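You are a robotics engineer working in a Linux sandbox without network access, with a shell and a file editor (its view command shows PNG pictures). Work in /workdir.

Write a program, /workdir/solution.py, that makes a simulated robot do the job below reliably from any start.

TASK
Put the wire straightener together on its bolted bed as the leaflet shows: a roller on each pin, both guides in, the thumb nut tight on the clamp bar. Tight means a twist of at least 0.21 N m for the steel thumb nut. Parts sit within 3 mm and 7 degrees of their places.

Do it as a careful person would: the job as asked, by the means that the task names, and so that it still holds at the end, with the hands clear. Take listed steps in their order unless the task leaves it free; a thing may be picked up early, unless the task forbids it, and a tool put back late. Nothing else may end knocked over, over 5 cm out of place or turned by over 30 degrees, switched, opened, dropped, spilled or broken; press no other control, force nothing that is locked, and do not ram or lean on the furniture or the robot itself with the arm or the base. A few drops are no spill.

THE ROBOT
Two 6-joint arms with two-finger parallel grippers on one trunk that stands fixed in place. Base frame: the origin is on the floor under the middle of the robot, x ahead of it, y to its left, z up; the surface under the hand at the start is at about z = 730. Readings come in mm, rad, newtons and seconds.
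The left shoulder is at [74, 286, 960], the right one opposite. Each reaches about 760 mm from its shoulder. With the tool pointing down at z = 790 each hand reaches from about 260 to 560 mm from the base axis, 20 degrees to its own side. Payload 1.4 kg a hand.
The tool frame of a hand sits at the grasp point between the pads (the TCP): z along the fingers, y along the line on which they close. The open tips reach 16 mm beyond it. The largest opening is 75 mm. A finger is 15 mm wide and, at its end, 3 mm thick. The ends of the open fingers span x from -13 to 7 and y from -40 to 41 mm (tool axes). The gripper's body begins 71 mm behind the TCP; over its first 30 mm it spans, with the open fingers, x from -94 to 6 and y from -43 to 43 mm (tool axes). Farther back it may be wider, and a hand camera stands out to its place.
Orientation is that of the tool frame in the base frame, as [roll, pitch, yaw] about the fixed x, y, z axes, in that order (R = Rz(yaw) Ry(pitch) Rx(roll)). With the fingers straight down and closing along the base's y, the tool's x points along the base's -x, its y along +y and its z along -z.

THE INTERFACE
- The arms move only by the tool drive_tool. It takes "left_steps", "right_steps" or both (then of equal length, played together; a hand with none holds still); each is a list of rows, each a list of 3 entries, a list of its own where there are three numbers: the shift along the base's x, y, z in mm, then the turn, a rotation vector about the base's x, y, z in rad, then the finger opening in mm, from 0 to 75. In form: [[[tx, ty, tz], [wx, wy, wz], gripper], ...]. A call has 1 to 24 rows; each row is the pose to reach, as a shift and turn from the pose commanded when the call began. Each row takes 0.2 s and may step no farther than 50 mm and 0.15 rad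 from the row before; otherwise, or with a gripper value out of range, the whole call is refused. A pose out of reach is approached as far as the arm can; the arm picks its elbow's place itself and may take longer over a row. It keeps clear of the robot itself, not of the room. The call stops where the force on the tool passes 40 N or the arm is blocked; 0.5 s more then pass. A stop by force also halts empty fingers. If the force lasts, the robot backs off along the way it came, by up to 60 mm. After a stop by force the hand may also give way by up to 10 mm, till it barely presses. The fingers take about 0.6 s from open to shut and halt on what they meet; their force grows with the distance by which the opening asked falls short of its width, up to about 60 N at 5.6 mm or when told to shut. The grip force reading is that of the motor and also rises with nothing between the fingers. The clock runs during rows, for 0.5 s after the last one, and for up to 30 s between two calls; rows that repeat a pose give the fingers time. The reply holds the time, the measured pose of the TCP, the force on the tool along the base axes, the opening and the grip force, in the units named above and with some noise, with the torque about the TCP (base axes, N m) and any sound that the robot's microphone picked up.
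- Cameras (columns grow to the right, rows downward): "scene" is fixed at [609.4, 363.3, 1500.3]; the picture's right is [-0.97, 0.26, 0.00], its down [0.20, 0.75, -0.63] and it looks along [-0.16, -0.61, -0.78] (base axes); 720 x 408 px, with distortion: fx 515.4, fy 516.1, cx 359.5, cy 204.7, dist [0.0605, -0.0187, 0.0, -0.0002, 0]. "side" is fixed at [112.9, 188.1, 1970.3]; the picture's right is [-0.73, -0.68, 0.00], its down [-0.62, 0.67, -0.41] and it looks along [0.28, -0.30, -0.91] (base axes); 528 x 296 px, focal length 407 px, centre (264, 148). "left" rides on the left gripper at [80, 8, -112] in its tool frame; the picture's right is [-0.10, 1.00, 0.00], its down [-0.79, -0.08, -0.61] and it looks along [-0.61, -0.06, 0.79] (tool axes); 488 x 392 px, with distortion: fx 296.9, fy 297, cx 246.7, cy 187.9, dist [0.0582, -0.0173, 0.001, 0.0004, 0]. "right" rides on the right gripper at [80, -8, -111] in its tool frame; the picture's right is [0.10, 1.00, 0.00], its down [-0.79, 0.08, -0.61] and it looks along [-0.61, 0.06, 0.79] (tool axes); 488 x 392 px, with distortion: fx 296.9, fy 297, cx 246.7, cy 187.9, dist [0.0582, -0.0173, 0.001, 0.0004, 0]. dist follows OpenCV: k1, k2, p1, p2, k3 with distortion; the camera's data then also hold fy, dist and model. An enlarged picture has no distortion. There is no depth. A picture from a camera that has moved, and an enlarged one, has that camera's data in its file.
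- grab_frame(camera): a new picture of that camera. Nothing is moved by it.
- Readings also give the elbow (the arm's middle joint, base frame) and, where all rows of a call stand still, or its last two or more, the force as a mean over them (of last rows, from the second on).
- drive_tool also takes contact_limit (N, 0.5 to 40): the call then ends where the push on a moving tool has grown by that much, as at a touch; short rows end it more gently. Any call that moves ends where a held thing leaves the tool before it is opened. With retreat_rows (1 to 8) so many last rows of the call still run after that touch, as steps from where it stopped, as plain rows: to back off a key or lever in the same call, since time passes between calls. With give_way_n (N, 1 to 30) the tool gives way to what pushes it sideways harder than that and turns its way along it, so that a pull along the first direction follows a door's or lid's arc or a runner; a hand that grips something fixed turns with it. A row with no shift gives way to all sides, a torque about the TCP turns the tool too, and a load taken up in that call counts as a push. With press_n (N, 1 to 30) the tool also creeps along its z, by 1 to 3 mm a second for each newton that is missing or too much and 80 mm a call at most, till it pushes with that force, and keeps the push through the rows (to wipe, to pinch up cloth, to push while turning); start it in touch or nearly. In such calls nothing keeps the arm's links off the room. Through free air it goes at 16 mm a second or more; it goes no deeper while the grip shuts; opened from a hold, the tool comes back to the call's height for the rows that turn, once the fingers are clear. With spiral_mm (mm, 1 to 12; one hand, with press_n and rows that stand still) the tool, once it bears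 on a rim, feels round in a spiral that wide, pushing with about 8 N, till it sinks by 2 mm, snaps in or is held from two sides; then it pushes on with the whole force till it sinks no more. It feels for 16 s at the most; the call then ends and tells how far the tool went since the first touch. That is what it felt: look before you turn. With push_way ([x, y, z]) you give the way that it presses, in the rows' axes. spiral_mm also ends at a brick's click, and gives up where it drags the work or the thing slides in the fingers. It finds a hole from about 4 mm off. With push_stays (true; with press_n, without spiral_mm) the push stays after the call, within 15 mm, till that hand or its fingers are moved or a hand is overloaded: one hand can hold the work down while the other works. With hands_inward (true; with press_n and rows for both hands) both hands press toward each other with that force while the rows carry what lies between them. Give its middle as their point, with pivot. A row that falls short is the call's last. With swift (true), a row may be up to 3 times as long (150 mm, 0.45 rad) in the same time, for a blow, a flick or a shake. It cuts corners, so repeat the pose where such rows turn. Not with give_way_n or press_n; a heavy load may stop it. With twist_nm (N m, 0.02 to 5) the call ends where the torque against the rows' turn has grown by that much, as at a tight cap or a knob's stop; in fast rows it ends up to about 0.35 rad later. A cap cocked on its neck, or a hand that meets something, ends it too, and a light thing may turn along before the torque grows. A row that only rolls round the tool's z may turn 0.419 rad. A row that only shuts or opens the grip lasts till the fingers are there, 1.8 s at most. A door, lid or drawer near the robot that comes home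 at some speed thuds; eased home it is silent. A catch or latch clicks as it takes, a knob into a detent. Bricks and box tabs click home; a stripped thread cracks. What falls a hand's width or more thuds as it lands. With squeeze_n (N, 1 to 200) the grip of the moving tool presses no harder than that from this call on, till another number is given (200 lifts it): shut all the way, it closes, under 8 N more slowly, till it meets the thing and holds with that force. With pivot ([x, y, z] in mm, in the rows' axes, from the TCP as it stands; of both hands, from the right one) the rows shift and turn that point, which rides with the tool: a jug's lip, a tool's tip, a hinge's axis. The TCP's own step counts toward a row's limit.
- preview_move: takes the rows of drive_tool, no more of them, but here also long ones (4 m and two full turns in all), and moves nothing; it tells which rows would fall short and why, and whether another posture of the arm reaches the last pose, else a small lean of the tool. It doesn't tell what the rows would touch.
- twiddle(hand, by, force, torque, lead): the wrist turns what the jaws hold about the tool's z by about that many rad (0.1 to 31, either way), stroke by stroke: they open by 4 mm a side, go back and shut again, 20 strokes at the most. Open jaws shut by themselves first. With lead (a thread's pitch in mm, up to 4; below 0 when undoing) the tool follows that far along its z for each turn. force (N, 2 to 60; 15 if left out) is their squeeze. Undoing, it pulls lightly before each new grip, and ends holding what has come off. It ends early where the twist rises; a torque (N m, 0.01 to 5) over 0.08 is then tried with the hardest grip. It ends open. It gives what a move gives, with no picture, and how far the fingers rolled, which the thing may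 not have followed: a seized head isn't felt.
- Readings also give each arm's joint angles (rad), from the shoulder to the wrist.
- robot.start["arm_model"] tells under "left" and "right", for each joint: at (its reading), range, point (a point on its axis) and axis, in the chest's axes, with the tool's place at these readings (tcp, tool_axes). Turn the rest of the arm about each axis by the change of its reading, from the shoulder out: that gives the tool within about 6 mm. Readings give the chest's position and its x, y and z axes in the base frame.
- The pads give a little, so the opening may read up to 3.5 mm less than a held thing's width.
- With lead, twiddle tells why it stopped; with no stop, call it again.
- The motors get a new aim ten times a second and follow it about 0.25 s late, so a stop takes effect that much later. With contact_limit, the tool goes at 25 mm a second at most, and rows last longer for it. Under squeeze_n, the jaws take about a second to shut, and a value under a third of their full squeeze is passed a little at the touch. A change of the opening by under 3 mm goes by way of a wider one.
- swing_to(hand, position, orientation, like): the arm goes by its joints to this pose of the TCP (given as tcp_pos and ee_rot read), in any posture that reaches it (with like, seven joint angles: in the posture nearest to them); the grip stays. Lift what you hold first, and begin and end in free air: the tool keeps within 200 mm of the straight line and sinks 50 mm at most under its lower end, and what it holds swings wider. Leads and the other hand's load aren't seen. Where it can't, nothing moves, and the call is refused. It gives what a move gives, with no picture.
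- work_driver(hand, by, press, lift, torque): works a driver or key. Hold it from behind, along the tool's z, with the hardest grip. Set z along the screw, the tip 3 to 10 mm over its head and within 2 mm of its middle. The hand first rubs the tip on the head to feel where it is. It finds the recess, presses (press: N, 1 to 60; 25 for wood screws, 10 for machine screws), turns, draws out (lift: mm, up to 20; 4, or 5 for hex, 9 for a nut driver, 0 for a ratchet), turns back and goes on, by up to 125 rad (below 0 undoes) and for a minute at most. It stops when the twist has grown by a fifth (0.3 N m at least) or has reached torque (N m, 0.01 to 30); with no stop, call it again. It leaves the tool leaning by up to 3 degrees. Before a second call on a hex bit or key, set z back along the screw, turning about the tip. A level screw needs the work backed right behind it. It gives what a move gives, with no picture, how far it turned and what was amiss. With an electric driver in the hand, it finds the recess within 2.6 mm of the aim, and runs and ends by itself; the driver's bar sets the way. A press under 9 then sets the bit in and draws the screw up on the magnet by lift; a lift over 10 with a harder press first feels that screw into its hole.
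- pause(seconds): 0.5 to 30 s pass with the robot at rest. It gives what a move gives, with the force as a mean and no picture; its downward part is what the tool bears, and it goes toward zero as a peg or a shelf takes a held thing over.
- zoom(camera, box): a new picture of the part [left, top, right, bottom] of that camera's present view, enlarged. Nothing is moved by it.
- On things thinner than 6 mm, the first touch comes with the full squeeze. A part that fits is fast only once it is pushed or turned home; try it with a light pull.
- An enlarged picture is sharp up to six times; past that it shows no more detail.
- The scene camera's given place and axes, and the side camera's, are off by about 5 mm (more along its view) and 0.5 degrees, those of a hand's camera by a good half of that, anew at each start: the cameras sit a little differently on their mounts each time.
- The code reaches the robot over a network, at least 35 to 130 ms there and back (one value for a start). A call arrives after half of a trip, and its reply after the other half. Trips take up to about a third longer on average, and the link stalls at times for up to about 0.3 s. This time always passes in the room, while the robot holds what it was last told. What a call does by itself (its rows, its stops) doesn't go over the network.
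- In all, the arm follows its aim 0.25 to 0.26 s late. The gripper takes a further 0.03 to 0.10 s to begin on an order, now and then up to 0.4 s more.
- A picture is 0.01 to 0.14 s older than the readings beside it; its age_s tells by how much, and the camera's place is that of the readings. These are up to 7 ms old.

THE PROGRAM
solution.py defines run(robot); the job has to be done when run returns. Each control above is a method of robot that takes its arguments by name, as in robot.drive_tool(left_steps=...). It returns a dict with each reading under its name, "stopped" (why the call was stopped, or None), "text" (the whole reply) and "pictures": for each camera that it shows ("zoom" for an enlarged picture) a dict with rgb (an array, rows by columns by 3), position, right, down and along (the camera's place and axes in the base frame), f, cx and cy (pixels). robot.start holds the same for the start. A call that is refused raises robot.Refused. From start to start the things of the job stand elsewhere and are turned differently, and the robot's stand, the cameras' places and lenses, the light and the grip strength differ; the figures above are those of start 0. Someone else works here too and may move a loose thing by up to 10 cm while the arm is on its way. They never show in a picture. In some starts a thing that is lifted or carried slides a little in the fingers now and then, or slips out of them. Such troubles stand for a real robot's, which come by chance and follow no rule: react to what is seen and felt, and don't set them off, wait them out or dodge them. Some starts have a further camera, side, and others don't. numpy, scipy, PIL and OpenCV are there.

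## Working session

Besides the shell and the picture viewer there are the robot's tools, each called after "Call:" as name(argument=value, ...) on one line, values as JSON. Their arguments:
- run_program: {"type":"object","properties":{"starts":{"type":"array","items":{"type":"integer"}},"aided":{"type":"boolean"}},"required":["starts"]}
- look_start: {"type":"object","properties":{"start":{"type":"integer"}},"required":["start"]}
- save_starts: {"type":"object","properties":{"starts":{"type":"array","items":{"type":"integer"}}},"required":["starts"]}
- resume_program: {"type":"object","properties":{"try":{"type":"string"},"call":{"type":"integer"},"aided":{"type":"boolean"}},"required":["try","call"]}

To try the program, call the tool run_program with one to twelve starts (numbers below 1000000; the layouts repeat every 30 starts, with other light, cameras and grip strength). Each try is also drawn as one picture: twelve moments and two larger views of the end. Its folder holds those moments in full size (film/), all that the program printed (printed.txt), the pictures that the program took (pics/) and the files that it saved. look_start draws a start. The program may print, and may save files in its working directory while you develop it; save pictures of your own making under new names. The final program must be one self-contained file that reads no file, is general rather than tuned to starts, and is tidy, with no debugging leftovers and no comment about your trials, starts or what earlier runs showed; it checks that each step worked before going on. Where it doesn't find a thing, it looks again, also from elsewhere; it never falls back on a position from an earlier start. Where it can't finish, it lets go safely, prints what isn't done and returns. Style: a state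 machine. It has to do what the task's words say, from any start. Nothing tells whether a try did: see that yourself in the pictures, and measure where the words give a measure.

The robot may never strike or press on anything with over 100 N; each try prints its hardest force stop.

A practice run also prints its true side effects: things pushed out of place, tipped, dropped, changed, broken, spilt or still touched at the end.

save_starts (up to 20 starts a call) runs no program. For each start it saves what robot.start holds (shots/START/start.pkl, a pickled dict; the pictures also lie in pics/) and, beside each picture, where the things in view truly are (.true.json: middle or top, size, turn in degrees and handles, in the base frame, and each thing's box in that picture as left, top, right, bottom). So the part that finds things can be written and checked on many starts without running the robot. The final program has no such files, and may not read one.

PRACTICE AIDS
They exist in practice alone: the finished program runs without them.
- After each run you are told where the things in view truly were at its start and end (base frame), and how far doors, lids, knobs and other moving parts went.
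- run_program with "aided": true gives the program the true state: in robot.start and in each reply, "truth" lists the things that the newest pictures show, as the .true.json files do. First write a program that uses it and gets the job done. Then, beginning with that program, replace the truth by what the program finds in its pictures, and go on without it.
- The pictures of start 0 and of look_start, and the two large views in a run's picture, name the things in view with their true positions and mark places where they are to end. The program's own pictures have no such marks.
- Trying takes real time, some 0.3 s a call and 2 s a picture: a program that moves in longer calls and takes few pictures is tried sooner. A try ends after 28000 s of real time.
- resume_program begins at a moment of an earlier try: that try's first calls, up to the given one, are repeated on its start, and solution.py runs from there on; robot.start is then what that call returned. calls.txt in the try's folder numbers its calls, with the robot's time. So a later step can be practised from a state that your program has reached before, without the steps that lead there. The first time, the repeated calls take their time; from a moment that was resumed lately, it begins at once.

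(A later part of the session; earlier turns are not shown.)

```bash
cd /workdir && sed -n 400,740p src/p7_*.py
```

```text
        return [plan for plan in plans if plan.arm]

    def find_top(self):
        """Tells the ends of a fallen guide apart by its hole, which lies nearer the top."""
        guide = next(thing for thing in self.loose if thing.top_unknown)
        arm = min(self.arms, key=lambda arm: norm(arm.shoulder[:3, 3] - guide.at))
        self.plan = Plan(arm=arm, thing=guide)
        toward = np.arctan2(*(guide.at - arm.shoulder[:3, 3])[1::-1])
        flat = abs(guide.pose[2, 0]) > 0.7
        azimuth = 0 if flat else np.clip(wrap(yaw_of(guide.pose) - toward, np.pi) / DEG, -70, 70)
        for tilt in (5, 15) if flat else (25, 15):
            self.overlook(arm, guide.at, azimuth, tilt, distance=55)
            lead = hole_lead(self.sight_thing(arm, guide, 14), guide.pose)
            if abs(lead) > 0.04:
                guide.pose = guide.pose @ about(X, np.pi * (lead < 0))
                guide.top_unknown = False
                return State.CHOOSE
        raise Setback("the guide's hole does not show")

    # ---- the states: taking a part

    def approach(self):
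        """Brings the hand over the part and finds the part with the hand's camera."""
        arm, thing = self.plan.arm, self.plan.thing
        tool = thing.pose @ self.plan.grip
        back = (CARRY_HEIGHT - apply(tool, FINGERTIP)[:, 2].min()) / -tool[2, 2]
        self.bring(arm, tool @ shift(0, 0, -back), self.plan.width + PICK_ROOM)
        before = thing.pose
        self.sight_thing(arm, thing, 14)
        change = between(before, thing.pose)
        if norm(change[:2]) > 8 or norm(change[3:]) > 12 * DEG:
            self.setbacks[self.next_seat] += 0.3
            thing.pose = shift(0, 0, -change[2]) @ thing.pose
            return State.CHOOSE
        return State.GRASP

    def grasp(self):
        """Looks again from just above the part, takes it and lifts it."""
        arm, thing, grip = self.plan.arm, self.plan.thing, self.plan.grip
        bite = thing.corners[:, 2].max() - apply(thing.pose @ grip, FINGERTIP)[:, 2].min()
        arm.glide(shift(0, 0, bite + 6) @ thing.pose @ grip, 20)
        self.sight_thing(arm, thing, 5)
        tool = thing.pose @ grip
        arm.settle(shift(0, 0, bite + 2) @ tool, apply(tool, PINCH), 1.8)
        arm.settle(tool, apply(tool, PINCH), 1.3, 8, 2)
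        self.hold = inv(arm.tool) @ thing.pose
        self.hold = shift(0, -self.hold[1, 3], 0) @ self.hold
        arm.set_fingers(0, squeeze_n=60)
        if not self.holding(arm):
            raise Setback(f"the fingers missed the {thing.kind.name}")
        self.loose.remove(thing)
        arm.load = apply(self.hold, thing.kind.corners)
        if thing.kind is PIN:
            arm.glide(shift(0, 0, 18) @ tool, 5, 0, False)
        arm.glide(arm.clear(tool, self.room), 20, 0)
        return State.CARRY

    def carry(self):
        """Takes the part over its seat or its stopover."""
        arm, seat = self.plan.arm, self.plan.seat
        if not self.holding(arm):
            raise Setback(f"the {seat.kind.name} slipped out")
        if seat.kind is NUT and seat in self.seats:
            self.plan.goal = self.plan.goal @ about(Z, self.sweep(arm, self.plan.goal, self.plan.grip)[1])
        arm.travel(self.goal_tool(0), self.room)
        if seat not in self.seats:
            return State.SET_DOWN
        self.sight_bed(arm)
        self.probe = Search({BLOCK: (0.7, 6), ROLLER: 0.6}.get(seat.kind, 1.2))
        return State.INSERT

    def set_down(self):
        """Sets the part down on the table, to take it again with another grip."""
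        arm, thing = self.plan.arm, self.plan.thing
        self.sight_hold(arm)
        if self.hold_changed():
            return self.replan(self.next_seat)
        arm.glide(self.goal_tool(-8), 20)
        arm.trace([self.goal_tool(-8), self.goal_tool(3)])
        thing.pose = self.plan.seat.pose
        self.loose.append(thing)
        self.let_go(arm, self.plan.width + RELEASE_ROOM, thing.kind.bite + 6)
        return State.CHOOSE if self.setbacks[self.next_seat] <= MOST_SETBACKS else State.FINISH

    # ---- the states: fitting a part

    def insert(self):
        """Lines the part up above its seat and tries whether it goes in."""
        arm, seat = self.plan.arm, self.plan.seat
        self.sight_hold(arm)
        if self.hold_changed():
            arm.glide(arm.clear(arm.tool, self.room), 20)
            return self.replan(seat)
        arm.glide(self.goal_tool(-13), 12)
        view = self.sight_bed(arm)
        if seat.host:
            self.sight_host(view, seat)
        if arm.links_for(self.goal_tool(0))[1] > LONGEST_SPAN:
            raise Setback(f"the {seat.kind.name}'s place is out of this hand's reach")
        aim = self.probe.aim
        arm.glide(self.goal_tool(-8, aim), 4)
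        arm.glide(self.goal_tool(-3, aim), 4)
        arm.trace([self.goal_tool(-3, aim), self.goal_tool(7.5, aim)])
        depth, landing = self.sight_depth(arm)
        if depth > 2.5:
            return {BAR: State.LOWER_BAR, NUT: State.THREAD}.get(seat.kind, State.LOWER)
        self.probe.missed(landing)
        arm.glide(self.goal_tool(-14, aim), 8)
        if self.probe.misses >= MOST_MISSES:
            raise Setback(f"the {seat.kind.name} does not go in")
        return State.INSERT

    def lower(self):
        """Takes the part on down."""
        arm = self.plan.arm
        aside = self.eased_aside(arm)
        arm.trace([self.goal_tool(7, aside), self.goal_tool(self.plan.seat.depth + 2.5, aside)], 3)
        return State.RELEASE

    def lower_bar(self):
        """Takes the bar down the stud, and turns it a little where it comes to rest on a lug."""
        arm = self.plan.arm
        aside, stud = self.eased_aside(arm), self.plan.seat.mouth

        def turned(angle, depth):
            return motion(np.r_[0, 0, 0, Z * angle * DEG], stud) @ self.goal_tool(depth, aside)

        last = turned(0, 7)
        for angle in (0, 2.5, -2.5, 5, -5):
            arm.trace([last, turned(angle, 17), turned(angle, 26.5)], 3)
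            last = turned(angle, 26.5)
            if self.sight_depth(arm)[0] > 21.3:
                arm.trace([last, turned(0, 27.5)])
                return State.RELEASE
        raise Setback("the clamp bar does not go between the lugs")

    def thread(self):
        """Starts the nut on the stud's thread."""
        arm = self.plan.arm
        grip = inv(self.hold)
        pose = self.goal_tool(8.5, self.eased_aside(arm)) @ self.hold
        arm.trace([arm.tool, pose @ grip])
        self.swing(arm, pose, grip, 0, self.sweep(arm, pose, grip)[0], shut=True)
        return State.RELEASE

    def release(self):
        """Lets go of the part in its seat and draws the hand back."""
        seat, thing = self.plan.seat, self.plan.thing
        if not self.holding(self.plan.arm):
            raise Setback(f"the {seat.kind.name} slipped out")
        seat.thing, thing.pose = thing, seat.place
        self.let_go(self.plan.arm, self.plan.width + RELEASE_ROOM, seat.kind.bite + 4)
        return State.CHECK

    def check(self):
        """Looks whether the part sits in its place."""
        arm, seat, thing = self.plan.arm, self.plan.seat, self.plan.seat.thing
        found = self.examine(arm, seat)
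        off = between(seat.place, found.pose)
        if seated(seat, found):
            if seat.kind is NUT:
                thing.pose = shift(STUD, found.pose[2, 3])
            seat.checked = True
            for each in self.arms:
                each.shunned = []
            return State.CHOOSE
        if found.support > 0.4 and seat.kind is BLOCK and abs(off[0]) < 2 and off[2] < 8 \
                and self.setbacks[seat] < MOST_SETBACKS:
            self.setbacks[seat] += 0.5
            thing.pose = found.pose
            return State.SHOVE
        seat.thing = None
        self.fallen.add(seat.kind)
        if found.support < 0.5:
            raise Setback(f"the {seat.kind.name} is not in its place")
        self.note_setback()
        thing.pose = found.pose
        self.loose.append(thing)
        return State.CHOOSE

    def shove(self):
        """With shut fingers, pushes the block off the end guide on which one end of it rests."""
        seat, block = self.plan.seat, self.plan.seat.thing
        downhill = Y * np.sign(block.pose[1, 2])
        tools = facing(*np.array(list(itertools.product(AZIMUTHS, TILTS))).T)
        fingers = np.einsum("nij,pj->npi", tools[:, :3, :3], hand_points(0))
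        fingers[..., 2] -= fingers[..., 2].min(1, keepdims=True)
        lead = (fingers @ downhill).max(1, where=fingers[..., 2] < 12, initial=-99)
        tools[:, :3, 3] = seat.pose[:3, 3] - downhill * (BLOCK.size[0] / 2 + lead[:, None])
        tools[:, 0, 3] -= tools[:, 0, :3] @ FINGERTIP[:2].mean(0)
        tools[:, 2, 3] = END_GUIDE_TOP + 4.5 - (tools[:, 2, :3] @ FINGERTIP.T).min(1)
        starts, ends = shift(downhill * (block.at @ downhill - 9)) @ tools, shift(downhill * 11) @ tools
        costs = np.array([effort(arm, starts, 0, self.obstacles(), 20) + strain(arm, ends)
                          + 2 * (arm is not self.plan.arm) for arm in self.arms])
        if np.isinf(costs.min()):
            raise Setback("the slide block rests on an end guide")
        which, best = np.unravel_index(costs.argmin(), costs.shape)
        arm, start, end = self.arms[which], starts[best], ends[best]
        self.plan.arm = arm
        self.bring(arm, start, 0.0)
        arm.glide(shift(0, 0, 22) @ start)
        self.sight_bed(arm)
        arm.settle(start, apply(start, PINCH), 1.5, 6, 2)
        arm.trace([start, end])
        arm.trace([end, shift(downhill * -8) @ tools[best]], 4)
        block.pose = seat.place
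        self.let_go(arm, 0, 15)
        arm.set_fingers(75)
        return State.CHECK

    # ---- the states: the thumb nut

    def sweep(self, arm, pose, grip):
        """The least and the most that the nut can be turned from a pose with one grip on it."""
        turns = np.arange(-140, 141, 5) * DEG
        solids = self.obstacles(next(seat.thing for seat in self.seats if seat.kind is NUT))
        cost = effort(arm, pose @ about(Z, turns) @ grip, NUT_OPENING + 3, solids, 8)
        blocked, best = np.r_[-1, np.flatnonzero(cost > 7), len(turns)], cost.argmin()
        if cost[best] > 7:
            return 0.0, 0.0
        return turns[blocked[blocked < best].max() + 1], turns[blocked[blocked > best].min() - 1]

    def swing(self, arm, pose, grip, start, end, shut):
        """Takes the hand round the stud from one turn to another; if shut, down the thread too.
        Gives the twist with which the nut bears against that."""
        turns = start + (end - start) * eased(rows_needed(np.r_[0, 0, 0, 0, 0, end - start], 1, 0.14))
        arm.follow([shift(0, 0, shut * THREAD_PITCH * (turn - start) / (2 * np.pi))
                    @ pose @ about(Z, turn) @ grip for turn in turns], 2 if shut else 1, not shut)
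        force = self.room.base[:3, :3] @ arm.reply[arm.side + "_wrist_force"]
        return arm.reply[arm.side + "_moment"][2] + np.cross(arm.tool[:3, 3] - pose[:3, 3], force)[2] / 1000

    def widest_sweep(self, seat):
        """The arm and the grip that turn the nut the farthest in a stroke, and that stroke."""
        found = []
        tools = next(grips(Thing(NUT, seat.pose)))[1][:len(TILTS)]
        for arm, tool, tilt in ((arm, *pair) for arm in self.arms for pair in zip(tools, TILTS)):
            grip = about(Z, np.arctan2(*(seat.mouth - arm.shoulder[:3, 3])[1::-1])) @ inv(seat.pose) @ tool
            low, high = self.sweep(arm, seat.pose, grip)
            found.append((high - low - 2 * abs(tilt) + 30 * DEG * (arm is self.plan.arm), arm, grip, low, high))
        return max(found, key=lambda sweep: sweep[0] if sweep[4] > sweep[3] else -np.inf)[1:]

    def tighten(self):
        """Runs the nut down stroke by stroke, and at the end by short steps until it is tight."""
        seat = self.next_seat
        nut = seat.thing
        arm, grip, low, high = self.widest_sweep(seat)
        self.plan = Plan(0, arm, NUT.size[0], grip, seat.pose, nut, seat)
        self.bring(arm, nut.pose @ about(Z, high) @ grip, NUT_OPENING)
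        arm.glide(shift(0, 0, 16) @ nut.pose @ about(Z, high) @ grip)
        self.sight_bed(arm)
        arm.settle(nut.pose @ about(Z, high) @ grip, nut.at, 2)
        drop, twists, rise = THREAD_PITCH * (high - low) / (2 * np.pi), [0.08], 0
        for stroke in range(int(14 / max(drop, 0.1))):
            if stroke % 3 == 0:
                self.sight_nut(arm, nut, 1 if stroke == 0 else 0.5)
            left = nut.at[2] - seat.pose[2, 3] - drop
            arm.set_fingers(0, squeeze_n=50)
            if not self.holding(arm):
                raise Setback("the fingers missed the thumb nut")
            steps = int((high - low) / (28 * DEG)) + 1 if left < 0.8 or rise > 0.15 else 1
            turns = np.linspace(high, low, steps + 1)
            for start, end in zip(turns, turns[1:]):
                twist = self.swing(arm, nut.pose, grip, start, end, shut=True)
                last, rise = rise, twist - min(np.median(twists), 0.15)
                twists.append(twist)
                nut.pose = shift(0, 0, THREAD_PITCH * (end - start) / (2 * np.pi)) @ nut.pose
                if left < 2.5 and (rise > NUT_TWIST or min(last, rise) > NUT_HELD_TWIST):
                    self.tight, nut.pose = True, seat.pose
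                    self.let_go(arm, NUT_OPENING, NUT.bite + 4)
                    return State.CHOOSE
            arm.set_fingers(NUT_OPENING)
            self.swing(arm, nut.pose, grip, low, high, shut=False)
        raise Setback("the thumb nut does not get tight")

    def sight_nut(self, arm, nut, trust):
        """Measures how far down the stud the nut is."""
        self.sight_bed(arm)
        view = self.hand_view(arm, nut.corners + 3 * Z).behind(self.solids(nut))
        found = fit(view, NUT.shape, nut.pose, spread(1.5, 2, 1, 1), (8, 5, 3, 2, 1.4, 1))
        if found.support > 0.5:
            nut.pose = shift(STUD, nut.at[2] + trust * (found.pose[2, 3] - nut.at[2]))

    # ---- the states: ending

    def inspect(self):
        """Looks over the finished straightener; its topmost parts vouch for those beneath."""
        arm = self.plan.arm
        self.overlook(arm, RAIL_TOP * Z, 0)
        for seat in self.seats:
            if seat.kind in (ROLLER, GUIDE) and not seated(seat, self.examine(arm, seat)):
                seat.checked = False
                return State.CHOOSE
        return State.FINISH

    def recover(self):
        """Gets the hand clear after a setback: with its part to a stopover, or else empty."""
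        arm, setbacks = self.plan.arm, self.setbacks[self.next_seat]
        if setbacks > MOST_SETBACKS + 4 or setbacks > MOST_SETBACKS and not (arm and len(arm.load)):
            return State.FINISH
        if self.room is None:
            return State.LOCATE
        if min(len(each.sightings) for each in self.arms) < 3:
            return State.CALIBRATE
        if arm and len(arm.load) and self.holding(arm):
            arm.glide(arm.clear(arm.tool, self.room), 12)
            return self.replan(None)
        if arm and arm.parked is None:
            if len(arm.load):
                self.fallen.add(self.plan.thing.kind)
                self.plan.thing.pose = arm.tool @ self.hold
            self.let_go(arm, arm.opening or arm.gap + RELEASE_ROOM, 10)
        return State.SURVEY

    def finish(self):
        """Tells what is not done, and takes the hands clear."""
        for seat in self.seats:
            if not seat.checked:
                print(f"Not done: a {seat.kind.name} is not in its place.")
        if not self.tight:
            print("Not done: the thumb nut is not tight.")
        for arm in self.arms if self.room else ():
            if arm.parked is None:
                self.let_go(arm, arm.opening or arm.gap + RELEASE_ROOM, 10)
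                self.park(arm, arm.rests[-1])
        return State.DONE


def seated(seat, found):
    """Whether a fit has a part in its seat. The nut may still be up on its thread."""
    off = between(seat.place, found.pose)
    aside, height = (3.5, 11) if seat.kind is NUT else (2.8, 2.6)
    return (found.support > 0.42 and found.shown > 0.3 and norm(off[:2]) < aside
            and -2.8 < off[2] < height and norm(off[3:5]) < 2.5 * DEG)


def run(robot):
    Job(robot).work()
```

```bash
cd /workdir && cat src/debug.py src/x_drop.py src/x_drop1.py src/lib.py src/ed.py src/rec.py src/lg.sh; cat dev/survey.py dev/plan.py
```

```text
# ---- dev only
import os, pickle, time, traceback
np.set_printoptions(precision=1, suppress=True, linewidth=200)
_L = open('log.txt', 'w', buffering=1); _REC = []; _S = dict(n=0, t=0, truth=[], job=None, pic=None)
_print = print
def log(*a): _print(f"{_S['n']:4d} {_S['t']:6.1f}", *a, file=_L)
def _tw(t): return f"[{t[0]:.1f} {t[1]:.1f} {t[2]:.1f} | {t[3]/DEG:.1f} {t[4]/DEG:.1f} {t[5]/DEG:.1f}]"
def _pp(T): return f"({T[0,3]:.1f} {T[1,3]:.1f} {T[2,3]:.1f} yaw {yaw_of(T)/DEG:.0f} lean {np.arccos(min(1,abs(T[2,2])))/DEG:.1f})"
class _Robot:
    def __init__(s, r): s._r = r; s.start = r.start; s.Refused = r.Refused
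    def __getattr__(s, name):
        def call(**k):
            r = getattr(s._r, name)(**k); _S['n'] += 1; _S['t'] = r.get('time_s', _S['t'])
            if r.get('truth'): _S['truth'] = r['truth']
            if r.get('pictures'): _S['pic'] = _S['n'] + 1
            if r.get('stopped'): log('  STOPPED', r['stopped'])
            for l in r['text'].split('\n'):
                if any(w in l.lower() for w in ('reach', 'would meet', 'sound', 'heard', 'thud', 'click', 'crack', 'felt', 'fell')): log('  TEXT', l[:300])
            _S['text'] = r['text']
            return r
        return call
def _slim(v):
    v = copy.copy(v); v.soft = None; v.rgb = None; return v.__dict__ | dict(screens=[(s.corners, s.planes) for s in v.screens])
def _name(shape): return next((k for k, v in globals().items() if getattr(v, 'shape', None) is shape), 'BED' if shape is BED else 'other')
_depth = [0]
def _wrapfit():
    global fit, locate, find_camera
    f0, l0, c0 = fit, locate, find_camera
    def fit(view, shape, guess, doubt, *a, **k):
        r = f0(view, shape, guess, doubt, *a, **k)
        if not _depth[0] and _S['job'] and _S['state'] != 'survey':
            log('  fit', _name(shape), f'pic {_S["pic"]} sup {r.support:.2f} shown {r.shown:.2f}', _tw(between(guess, r.pose)), 'sd', _tw(np.minimum(r.doubt, 99)))
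            _REC.append(dict(pic=_S['pic'], view=_slim(view), shape=_name(shape), guess=guess, pose=r.pose, doubt=doubt, args=(a, k), support=r.support))
        return r
    def locate(view, kind, poses, *a, **k):
        _depth[0] += 1; r = l0(view, kind, poses, *a, **k); _depth[0] -= 1
        if _S['state'] != 'survey':
            log('  locate', kind.name, f'pic {_S["pic"]} score {r.score:.2f}', _tw(between(poses[len(poses) // 2], r.pose)), _pp(r.pose))
            _REC.append(dict(pic=_S['pic'], view=_slim(view), shape=_name(kind.shape), guess=poses[len(poses) // 2], pose=r.pose, support=r.score))
        return r
    def find_camera(view, doubt, wide=False):
        before = view.pose; _depth[0] += 1; r = c0(view, doubt, wide); _depth[0] -= 1
        log('  camera', f'pic {_S["pic"]} wide {wide} sup {r.support:.2f} shown {r.shown:.2f}', _tw(twist_of(inv(r.pose), apply(before, (0, 0, 135)))), 'sd', _tw(np.minimum(r.doubt, 99)))
        _REC.append(dict(pic=_S['pic'], view=_slim(view), shape='BED', guess=np.eye(4), pose=np.eye(4), before=before, support=r.support))
        return r
_wrapfit()
def _wrapmove(name):
    f0 = getattr(Arm, name)
    def f(self, goal, *a, **k):
        r = f0(self, goal, *a, **k)
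        if name == 'travel': goal = self.clear(goal, *a, **k)
        log('  ' + name, self.side[0], _pp(goal), 'miss', _tw(twist_of(self.tool @ inv(goal), apply(goal, PINCH))), 'F', np.array(self.reply[self.side + '_wrist_force']), 'gap', self.gap)
        return r
    setattr(Arm, name, f)
for _n in ('travel', 'glide'): _wrapmove(_n)
def _wrapfingers():
    f0 = Arm.set_fingers
    def f(self, opening, **k):
        t = self.tool; r = f0(self, opening, **k)
        log('  fingers', opening, '->', self.gap, self.reply[self.side + '_grasp_force'], 'N, hand moved', _tw(between(t, self.tool))); return r
    Arm.set_fingers = f
_wrapfingers()
def _true(job, kinds=None):
    out = []
    for t in _S['truth']:
        if kinds is None or kinds.split()[-1] in t['name']:
            out.append(f"{t['name'].split()[-1]} {apply(job.room.base, t['centre'])} yaw {t['yaw'] + yaw_of(job.room.base) / DEG:.0f} tilt {t['tilt']}")
    return out
def _truth(job, name, at=None):
    near = [t for t in _S['truth'] if name.split()[-1] in t['name']]
    near = sorted(near, key=lambda t: norm(apply(job.room.base, t['centre'])[:2] - (job.plan.arm.tool[:2, 3] if at is None else at)))[:1]
    return [f"truth {apply(job.room.base, t['centre'])} yaw {t['yaw'] + yaw_of(job.room.base) / DEG:.0f} tilt {t['tilt']}" for t in near]
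def _wrapjob():
    d0, s0, w0, h0 = Job.sight_depth, Job.sight_seat, Job.swing, Job.sight_hold
    def sight_depth(self, arm):
        r = d0(self, arm); k = self.plan.seat.kind; P = arm.tool @ self.hold
        log('  DEPTH', k.name.split()[-1], f'try {self.probe.misses} aim', self.probe.aim, f'seen {r[0]:.1f}', r[1], f'kin {self.plan.seat.rim + k.size[2] / 2 - P[2, 3]:.1f}', *_truth(self, k.name)); return r
    def sight_seat(self, view, seat):
        _depth[0] += 1; r = s0(self, view, seat); _depth[0] -= 1
        log('  SEAT', seat.kind.name.split()[-1], f'pic {_S["pic"]} sup {r.support:.2f} shown {r.shown:.2f}', _tw(between(seat.place, r.pose)), f'ev {r.evidence:.0f}', seated(seat, r), *_truth(self, seat.kind.name, seat.place[:2, 3]))
        _REC.append(dict(pic=_S['pic'], view=_slim(view.behind(BED.solids + self.solids(seat.thing))), shape=_name(seat.kind.shape), guess=seat.place, pose=r.pose, support=r.support)); return r
    def swing(self, arm, pose, grip, a, b, shut):
        r = w0(self, arm, pose, grip, a, b, shut)
        if shut: log('  NUT', f'{a / DEG:.0f}..{b / DEG:.0f} z {pose[2, 3]:.1f} Mz {r:.2f}', _tw(twist_of(arm.tool @ inv(pose @ about(Z, b) @ grip), pose[:3, 3])), 'gap', arm.gap, *_truth(self, 'nut'))
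        return r
    def sight_hold(self, arm):
        global fit
        f1, got, before = fit, [], self.hold
        def fit(view, *a, **k): r = f1(view, *a, **k); got.append((r, view)); return r
        _depth[0] += 1
        try: h0(self, arm)
        finally: fit = f1; _depth[0] -= 1
        log('  HOLD', self.plan.thing.kind.name.split()[-1], f'pic {_S["pic"]} sups', ' '.join(f'{r.support:.2f}/{r.evidence:.0f}' for r, _ in got), 'change', _tw(between(before, self.hold)), 'now', _pp(arm.tool @ self.hold), *_truth(self, self.plan.thing.kind.name))
        _REC.append(dict(pic=_S['pic'], view=_slim(got[0][1]), shape=_name(self.plan.thing.kind.shape), guess=before, pose=self.hold, support=got[0][0].support, hold=True))
    Job.sight_depth, Job.sight_seat, Job.swing, Job.sight_hold = sight_depth, sight_seat, swing, sight_hold
_wrapjob()
def _wrapmore():
    global hole_lead
    h0 = hole_lead
    def hole_lead(view, pose):
        r = h0(view, pose); log('  HOLE', f'pic {_S["pic"]} lead {r:.3f}', pose[:3, 2]); return r
_wrapmore()
def run(robot):
    robot = _Robot(robot); _S['state'] = 'survey'; t0 = time.process_time()
    job = _S['job'] = Job(robot)
    if 'prepare' in globals(): prepare(job)
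    state = State.LOCATE
    try:
        while state is not State.DONE:
            if _S['t'] > globals().get('CAP', 1700) and state is not State.FINISH: log('CAP'); print('time cap'); state = State.FINISH
            _S['state'] = 'survey' if state in (State.LOCATE, State.SEARCH) else state.name.lower(); log(state.name, f'cpu {time.process_time() - t0:.0f}')
            plan = job.plan; new = job.step(state)
            if new is State.RECOVER: log('  SETBACK', _S.get('said'), *(_truth(job, plan.thing.kind.name) if plan.thing else []))
            if state in (State.SURVEY, State.SEARCH): log('  loose', *[f'{t.kind.name.split()[-1][:3]}{"" if t.pose[2, 2] > .99 else "~"} {t.at[0]:.0f},{t.at[1]:.0f} {t.score:.2f};' for t in job.loose])
            if job.plan is not plan and job.plan.grip is not None:
                p = job.plan; log('  PLAN', p.thing.kind.name, p.arm.side, f'cost {p.cost:.1f} width {p.width:.0f} pick', _pp(p.thing.pose @ p.grip), 'place', _pp(p.goal @ p.grip), 'seat' if p.seat in job.seats else 'STOPOVER')
            if state in (State.APPROACH,) and _S['truth']: log('  ', *_truth(job, job.plan.thing.kind.name))
            if state is State.CALIBRATE: [log('  ERRORS', a.side, a.errors[:6] / DEG, a.errors[6:9]) for a in job.arms]
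            if state is State.INSPECT: pickle.dump([(s.kind.name, s.place, s.thing and s.thing.pose) for s in job.seats], open('seats.pkl', 'wb'))
            state = new
    except Exception:
        log(traceback.format_exc()); print(traceback.format_exc()[-600:])
    pickle.dump(_REC, open('rec.pkl', 'wb')); log('END', f'cpu {time.process_time() - t0:.0f}')
def print(*a): _S['said'] = ' '.join(map(str, a)); _print(*a)
CAP = 1000
def arrange_drops(job, drops, seed=0):
    """drops: indices of the carries in which the part is let fall"""
    rng = np.random.default_rng(int(abs(job.robot.start['left_tcp_pos'][0]) * 10) + seed)
    c0, s0, count = Job.carry, Arm.send, collections.Counter()
    def carry(self):
        seat = self.next_seat; count[seat] += 1
        if count[seat] > 1 or seat not in drops: return c0(self)
        def send(arm, aims, **k):
            Arm.send = s0
            cut = int(len(aims) * rng.uniform(0.15, 0.85)); log('  X DROP at row', cut, 'of', len(aims))
            rows = list(aims[:cut + 2]); steps = []
            if len(rows) > 24: s0(arm, rows[:-24]); rows = rows[-24:]
            for i, row in enumerate(rows):
                t = between(arm.command, row); steps.append([t[:3].tolist(), t[3:].tolist(), 0 if i < len(rows) - 3 else self.plan.width + 9])
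            try: arm.reply = arm.robot.drive_tool(**{arm.side + '_steps': steps})
            except arm.robot.Refused as e: log('  X refused', e); raise Setback('refused')
            arm.command = rows[-1]; arm.note(arm.reading_in(arm.reply)); arm.set_fingers(0)
            raise Setback('the held thing left the tool (test)')
        Arm.send = send
        return c0(self)
    Job.carry = carry
    r0 = Job.survey
    def survey(self):
        r = r0(self)
        for k in self.fallen: log('  X truth', *_true(self, k.name))
        return r
    Job.survey = survey
def prepare(job):
    pins = [s for s in job.seats if s.kind is PIN and not s.host]
    guides = [s for s in job.seats if s.kind is GUIDE]
    job.seats = pins + guides
    job.tight = True
    s0 = Job.survey
    def survey(self):
        r = s0(self)
        racked = [t for t in self.loose if t.kind is PIN and upright(t.pose) and t.at[2] > 26 and not on_bed(t.at)]
        self.spare = getattr(self, 'spare', None) or [t.at for t in sorted(racked, key=lambda t: t.at[0])[:2]]
        for t in racked:
            if min(norm(t.at - p) for p in self.spare) < 10: t.kind = SPARE
        return r
    global SPARE
    SPARE = copy.copy(PIN); SPARE.name = 'spare'
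    PIN.count = 5
    n0 = Job.note_finds
    Job.survey = survey
    arrange_drops(job, [pins[0], pins[2], *guides])
    Job.inspect = lambda self: State.FINISH
"""dev only: load all source parts into one namespace"""
import glob,pickle,json,time,sys,os
for _f in sorted(glob.glob('/workdir/src/p[0-9]*.py')): exec(compile(open(_f).read(),_f,'exec'))
np.set_printoptions(precision=2,suppress=True,linewidth=170)
def mosaic(ims,cols,out='/tmp/a.png',W=None):
    if W: ims=[cv2.resize(i,(W,int(i.shape[0]*W/i.shape[1])),interpolation=cv2.INTER_AREA if W<i.shape[1] else cv2.INTER_CUBIC) for i in ims]
    h=max(i.shape[0] for i in ims);w=max(i.shape[1] for i in ims)
    rows=(len(ims)+cols-1)//cols;M=np.zeros((rows*h,cols*w,3),'u1')
    for k,i in enumerate(ims): M[k//cols*h:k//cols*h+i.shape[0],k%cols*w:k%cols*w+i.shape[1]]=i
    cv2.imwrite(out,M)
def draw(view,items,k=1,flip=False,gamma=1,text=None):
    im=(255*(view.rgb[:,:,::-1]/255.)**gamma).astype('u1');im=cv2.resize(im,None,fx=k,fy=k,interpolation=cv2.INTER_CUBIC).copy()
    for j,(shape,pose) in enumerate(items):
        for p in view.outline(shape,pose)[1]:cv2.circle(im,tuple((((p+.5)*k-.5)*16).astype(int)),10,[(0,0,255),(255,255,0),(0,255,255),(255,0,255)][j%4],-1,cv2.LINE_AA,4)
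    if flip:im=im[::-1,::-1].copy()
    if text is not None:cv2.putText(im,str(text),(4,16),0,.5,(0,0,0),3);cv2.putText(im,str(text),(4,16),0,.5,(0,255,255),1)
    return im
def shot(s): return pickle.load(open(f'/workdir/shots/{s}/start.pkl','rb'))
def truth(s): return json.load(open(f'/workdir/shots/{s}/pics/000_scene.true.json'))['things']
SHOTS=list(range(20))+list(range(30,50))
def readpose(r,h): return pose_of(Rotation.from_euler('xyz',r[h+'_ee_rot']).as_matrix(),r[h+'_tcp_pos'])
def plot(series,cols=3,size=(420,300),out='/tmp/a.png'):
    ims=[]
    for title,groups in series:
        im=np.full((size[1],size[0],3),255,'u1');al=np.vstack([np.c_[x,y] for x,y in groups]);lo,hi=al.min(0),al.max(0)+1e-9
        P=lambda p:(int(10+(p[0]-lo[0])/(hi[0]-lo[0])*(size[0]-20)),int(size[1]-10-(p[1]-lo[1])/(hi[1]-lo[1])*(size[1]-30)))
        cv2.line(im,P((lo[0],0)),P((hi[0],0)),(200,200,200));cv2.line(im,P((0,lo[1])),P((0,hi[1])),(200,200,200))
        for g,(x,y) in enumerate(groups):
            for p in zip(x,y):cv2.circle(im,P(p),2,[(200,0,0),(0,0,220),(0,150,0),(0,140,200),(180,0,180),(0,0,0)][g%6],-1)
        cv2.putText(im,f'{title} x {lo[0]:.2f}..{hi[0]:.2f} y {lo[1]:.2f}..{hi[1]:.2f}',(4,14),0,.45,(0,0,0),1);ims.append(im)
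    mosaic(ims,cols,out)
def sub(part, old, new):
    import glob
    path = glob.glob(f'/workdir/src/{part}*.py')[0]
    s = open(path).read(); assert s.count(old) == 1, (path, old[:60], s.count(old)); open(path, 'w').write(s.replace(old, new))
import sys;sys.path.insert(0,'/workdir/src')
from lib import *
SH={k:v.shape for k,v in list(globals().items()) if isinstance(v,Kind)};SH['BED']=BED
def load(run):
    R=pickle.load(open(f'/workdir/runs/{run}/rec.pkl','rb'))
    return R
def picfile(run,pic):
    calls=[int(l.split()[0])+1 for l in open(f'/workdir/runs/{run}/calls.txt') if 'zoom' in l or 'grab' in l]
    files=sorted([f for f in glob.glob(f'/workdir/runs/{run}/pics/*.png') if '/000_' not in f],key=lambda f:int(os.path.basename(f).split('_')[0]))
    return files[calls.index(pic)]
def view_of(run,r):
    v=View.__new__(View);v.__dict__=dict(r['view']);v.screens=[Solid(*s) for s in v.screens]
    f=picfile(run,r['pic'])
    v.rgb=cv2.imread(f)[:,:,::-1].copy();v.soft=softened(v.rgb);return v
if __name__=='__main__':
    run=sys.argv[1];pics=list(map(int,sys.argv[2].split(',')));R=load(run);ims=[]
    k=float(sys.argv[3]) if len(sys.argv)>3 else 1
    for p in pics:
        rs=[r for r in R if r['pic']==p]
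        v=view_of(run,rs[-1]);im=None
        im=draw(v,[],k,gamma=.8)
        for j,r in enumerate(rs):
            w=view_of(run,r)
            for q in w.outline(SH[r['shape']],r['pose'],250)[1]:cv2.circle(im,tuple((((q+.5)*k-.5)*16).astype(int)),12,[(0,0,255),(255,255,0),(0,255,255)][j%3],-1,cv2.LINE_AA,4)
        im=im[::-1,::-1].copy();cv2.putText(im,str(p),(4,16),0,.5,(0,255,255),1);ims.append(im)
    mosaic(ims,int(sys.argv[4]) if len(sys.argv)>4 else 3)
#!/bin/bash
# brief log: lg.sh RUN [from] [to]
awk -v a=${2:-0} -v b=${3:-99999} '$1>=a && $1<=b' /workdir/runs/$1/log.txt | grep -E "PLAN|SETBACK|DEPTH|SEAT|STOPPED|TEXT|loose|locate|Error|line |END|SHOVE|SEARCH|DIP|HOLE|CAP" | sed -E 's/ +/ /g' | cut -c1-${W:-170}
"""replay LOCATE + first SURVEY of earlier runs"""
import sys;sys.path.insert(0,'/workdir/src')
import lib
from lib import *
NM={'slide block':BLOCK,'grooved roller':ROLLER,'wire guide':GUIDE,'clamp bar':BAR,'steel thumb nut':NUT,'pin rack':RACK,'axle pin':PIN}
def pictures(run):
    out=[]
    for f in sorted(glob.glob(f'/workdir/runs/{run}/pics/*.json'),key=lambda f:int(os.path.basename(f).split('_')[0])):
        if '/000_' in f or 'true' in f: continue
        d=json.load(open(f))
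        if d['position'][2]>1300: d['file']=f[:-4]+'png';out.append(d)
    return out
class Fake:
    Refused=KeyError
    def __init__(s,run,skip=0):
        n=int(run.split('start')[1]);s.start=shot(n if n in SHOTS else n%30);s.pics=pictures(run);s.i=0
    def nxt(s,name):
        d=dict(s.pics[s.i]);s.i+=1;d['rgb']=cv2.imread(d['file'])[:,:,::-1].copy();return {'pictures':{name:d}}
    def grab_frame(s,camera):
        while 'dist' not in s.pics[s.i]: s.i+=1
        return s.nxt(camera)
    def zoom(s,camera,box): return s.nxt('zoom')
def job_for(run):
    r=Fake(run);job=Job(r);job.park=lambda *a:None;job.locate();return job
if __name__=='__main__':
  rows=[]
  for run in sys.argv[1].split(','):
    s=int(run.split('start')[1])
    try: job=job_for(run)
    except Exception as e: print(run,repr(e));continue
    T=[(NM[t['name']],apply(job.room.base,t['centre'])) for t in truth(s%30) if t['name'] in NM]
    def ron(view,thing):
        roller,nut=(fit(view,k.shape,thing.pose,spread(5,1,.2,5)) for k in (ROLLER,NUT))
        within,_=colours_of(view,ROLLER,roller.pose);light=np.quantile(np.log((within+6.)/(view.table+6.)).mean(1),.15)
        k,p=min(T,key=lambda t:norm(t[1][:2]-thing.at[:2]))
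        if k in (ROLLER,NUT) and norm(p[:2]-thing.at[:2])<14 and max(roller.support,nut.support)>.55 and roller.shown>.7: rows.append((k is ROLLER,roller.support-nut.support,light))
        return ron0(view,thing)
    ron0=globals().setdefault('_r0',lib.roller_or_nut);lib.roller_or_nut=ron
    try: job.survey()
    except Exception as e: print(run,repr(e));continue
    bad=[]
    for k,p in T:
        d=[(norm(t.at[:2]-p[:2]),t.score) for t in job.loose if t.kind is k]
        if not d or min(d)[0]>14: bad.append(f'MISS {k.name} {p[:2]}')
    print(run,len(job.loose),'min score',{k.name.split()[-1]:round(float(min([t.score for t in job.loose if t.kind is k],default=0)),2) for k in (BLOCK,BAR,NUT,ROLLER,GUIDE,PIN)},*bad,flush=True)
  pickle.dump(rows,open(f'/tmp/ron_{os.getpid()}.pkl','wb'))
import sys;sys.path.insert(0,'/workdir/src')
from lib import *
B=pickle.load(open('/workdir/dev/beds.pkl','rb'))
NM={'slide block':BLOCK,'grooved roller':ROLLER,'wire guide':GUIDE,'clamp bar':BAR,'steel thumb nut':NUT,'pin rack':RACK,'axle pin':PIN}
class R:pass
def world(s):
    M=(B[s]+B[s+30])/2;base=inv(shift(M[:2,3],730)@about(Z,yaw_of(M)));r=R();r.start=shot(s);r.Refused=KeyError
    job=Job(r);job.room=Room(-317,-429,base)
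    for a in job.arms:a.shoulder=base@a.shoulder
    job.loose=[Thing(NM[t['name']],base@shift(t['centre'])@about(Z,t['yaw']*DEG)) for t in truth(s) if t['name'] in NM]
    job.tight=True;job.lay_out_rests()
    return job
tilt=lambda T:round(np.arctan2(-T[2,0],-T[2,2])/DEG)
def play(job,only=None):
    out=[]
    while job.next_seat:
        seat=job.next_seat
        if only and seat.kind not in only:
            t=next(t for t in job.loose if t.kind is seat.kind);job.loose.remove(t);seat.thing=t;t.pose=seat.pose;seat.checked=True;continue
        t0=time.time()
        try:job.choose()
        except Setback as e:out.append(f'FAIL {seat.kind.name}');t=next(t for t in job.loose if t.kind is seat.kind);job.loose.remove(t);seat.thing=t;t.pose=seat.pose;seat.checked=True;continue
        p=job.plan;n=seat.kind.name.split()[-1][:3]
        if p.seat is seat:
            out.append(f'{n}:{p.arm.side[0]}{tilt(p.thing.pose@p.grip)}>{tilt(p.goal@p.grip)}/{p.cost:.0f}');job.loose.remove(p.thing);seat.thing=p.thing;p.thing.pose=seat.pose;seat.checked=True
        else:
            out.append(f'[{n} {p.arm.side[0]} w{p.width:.0f} {tilt(p.thing.pose@p.grip)}>{tilt(p.goal@p.grip)} {p.thing.at[0]:.0f},{p.thing.at[1]:.0f}->{p.goal[0,3]:.0f},{p.goal[1,3]:.0f}{"" if upright(p.seat.pose) else "~"} /{p.cost:.0f} {time.time()-t0:.0f}s]');p.thing.pose=p.seat.pose
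    return out
if __name__=='__main__':
  for s in map(int,sys.argv[1].split(',')):
    job=world(s);print(s,*play(job,None if len(sys.argv)>2 else (BLOCK,BAR,NUT,GUIDE)),end=" ")
    seat=job.seats[2];job.plan=Plan();keep=job.seats;job.seats=keep[:3];arm,g,lo,hi=job.widest_sweep(seat);print('sweep',arm.side[0],tilt(g),round((hi-lo)/DEG),flush=True)
```

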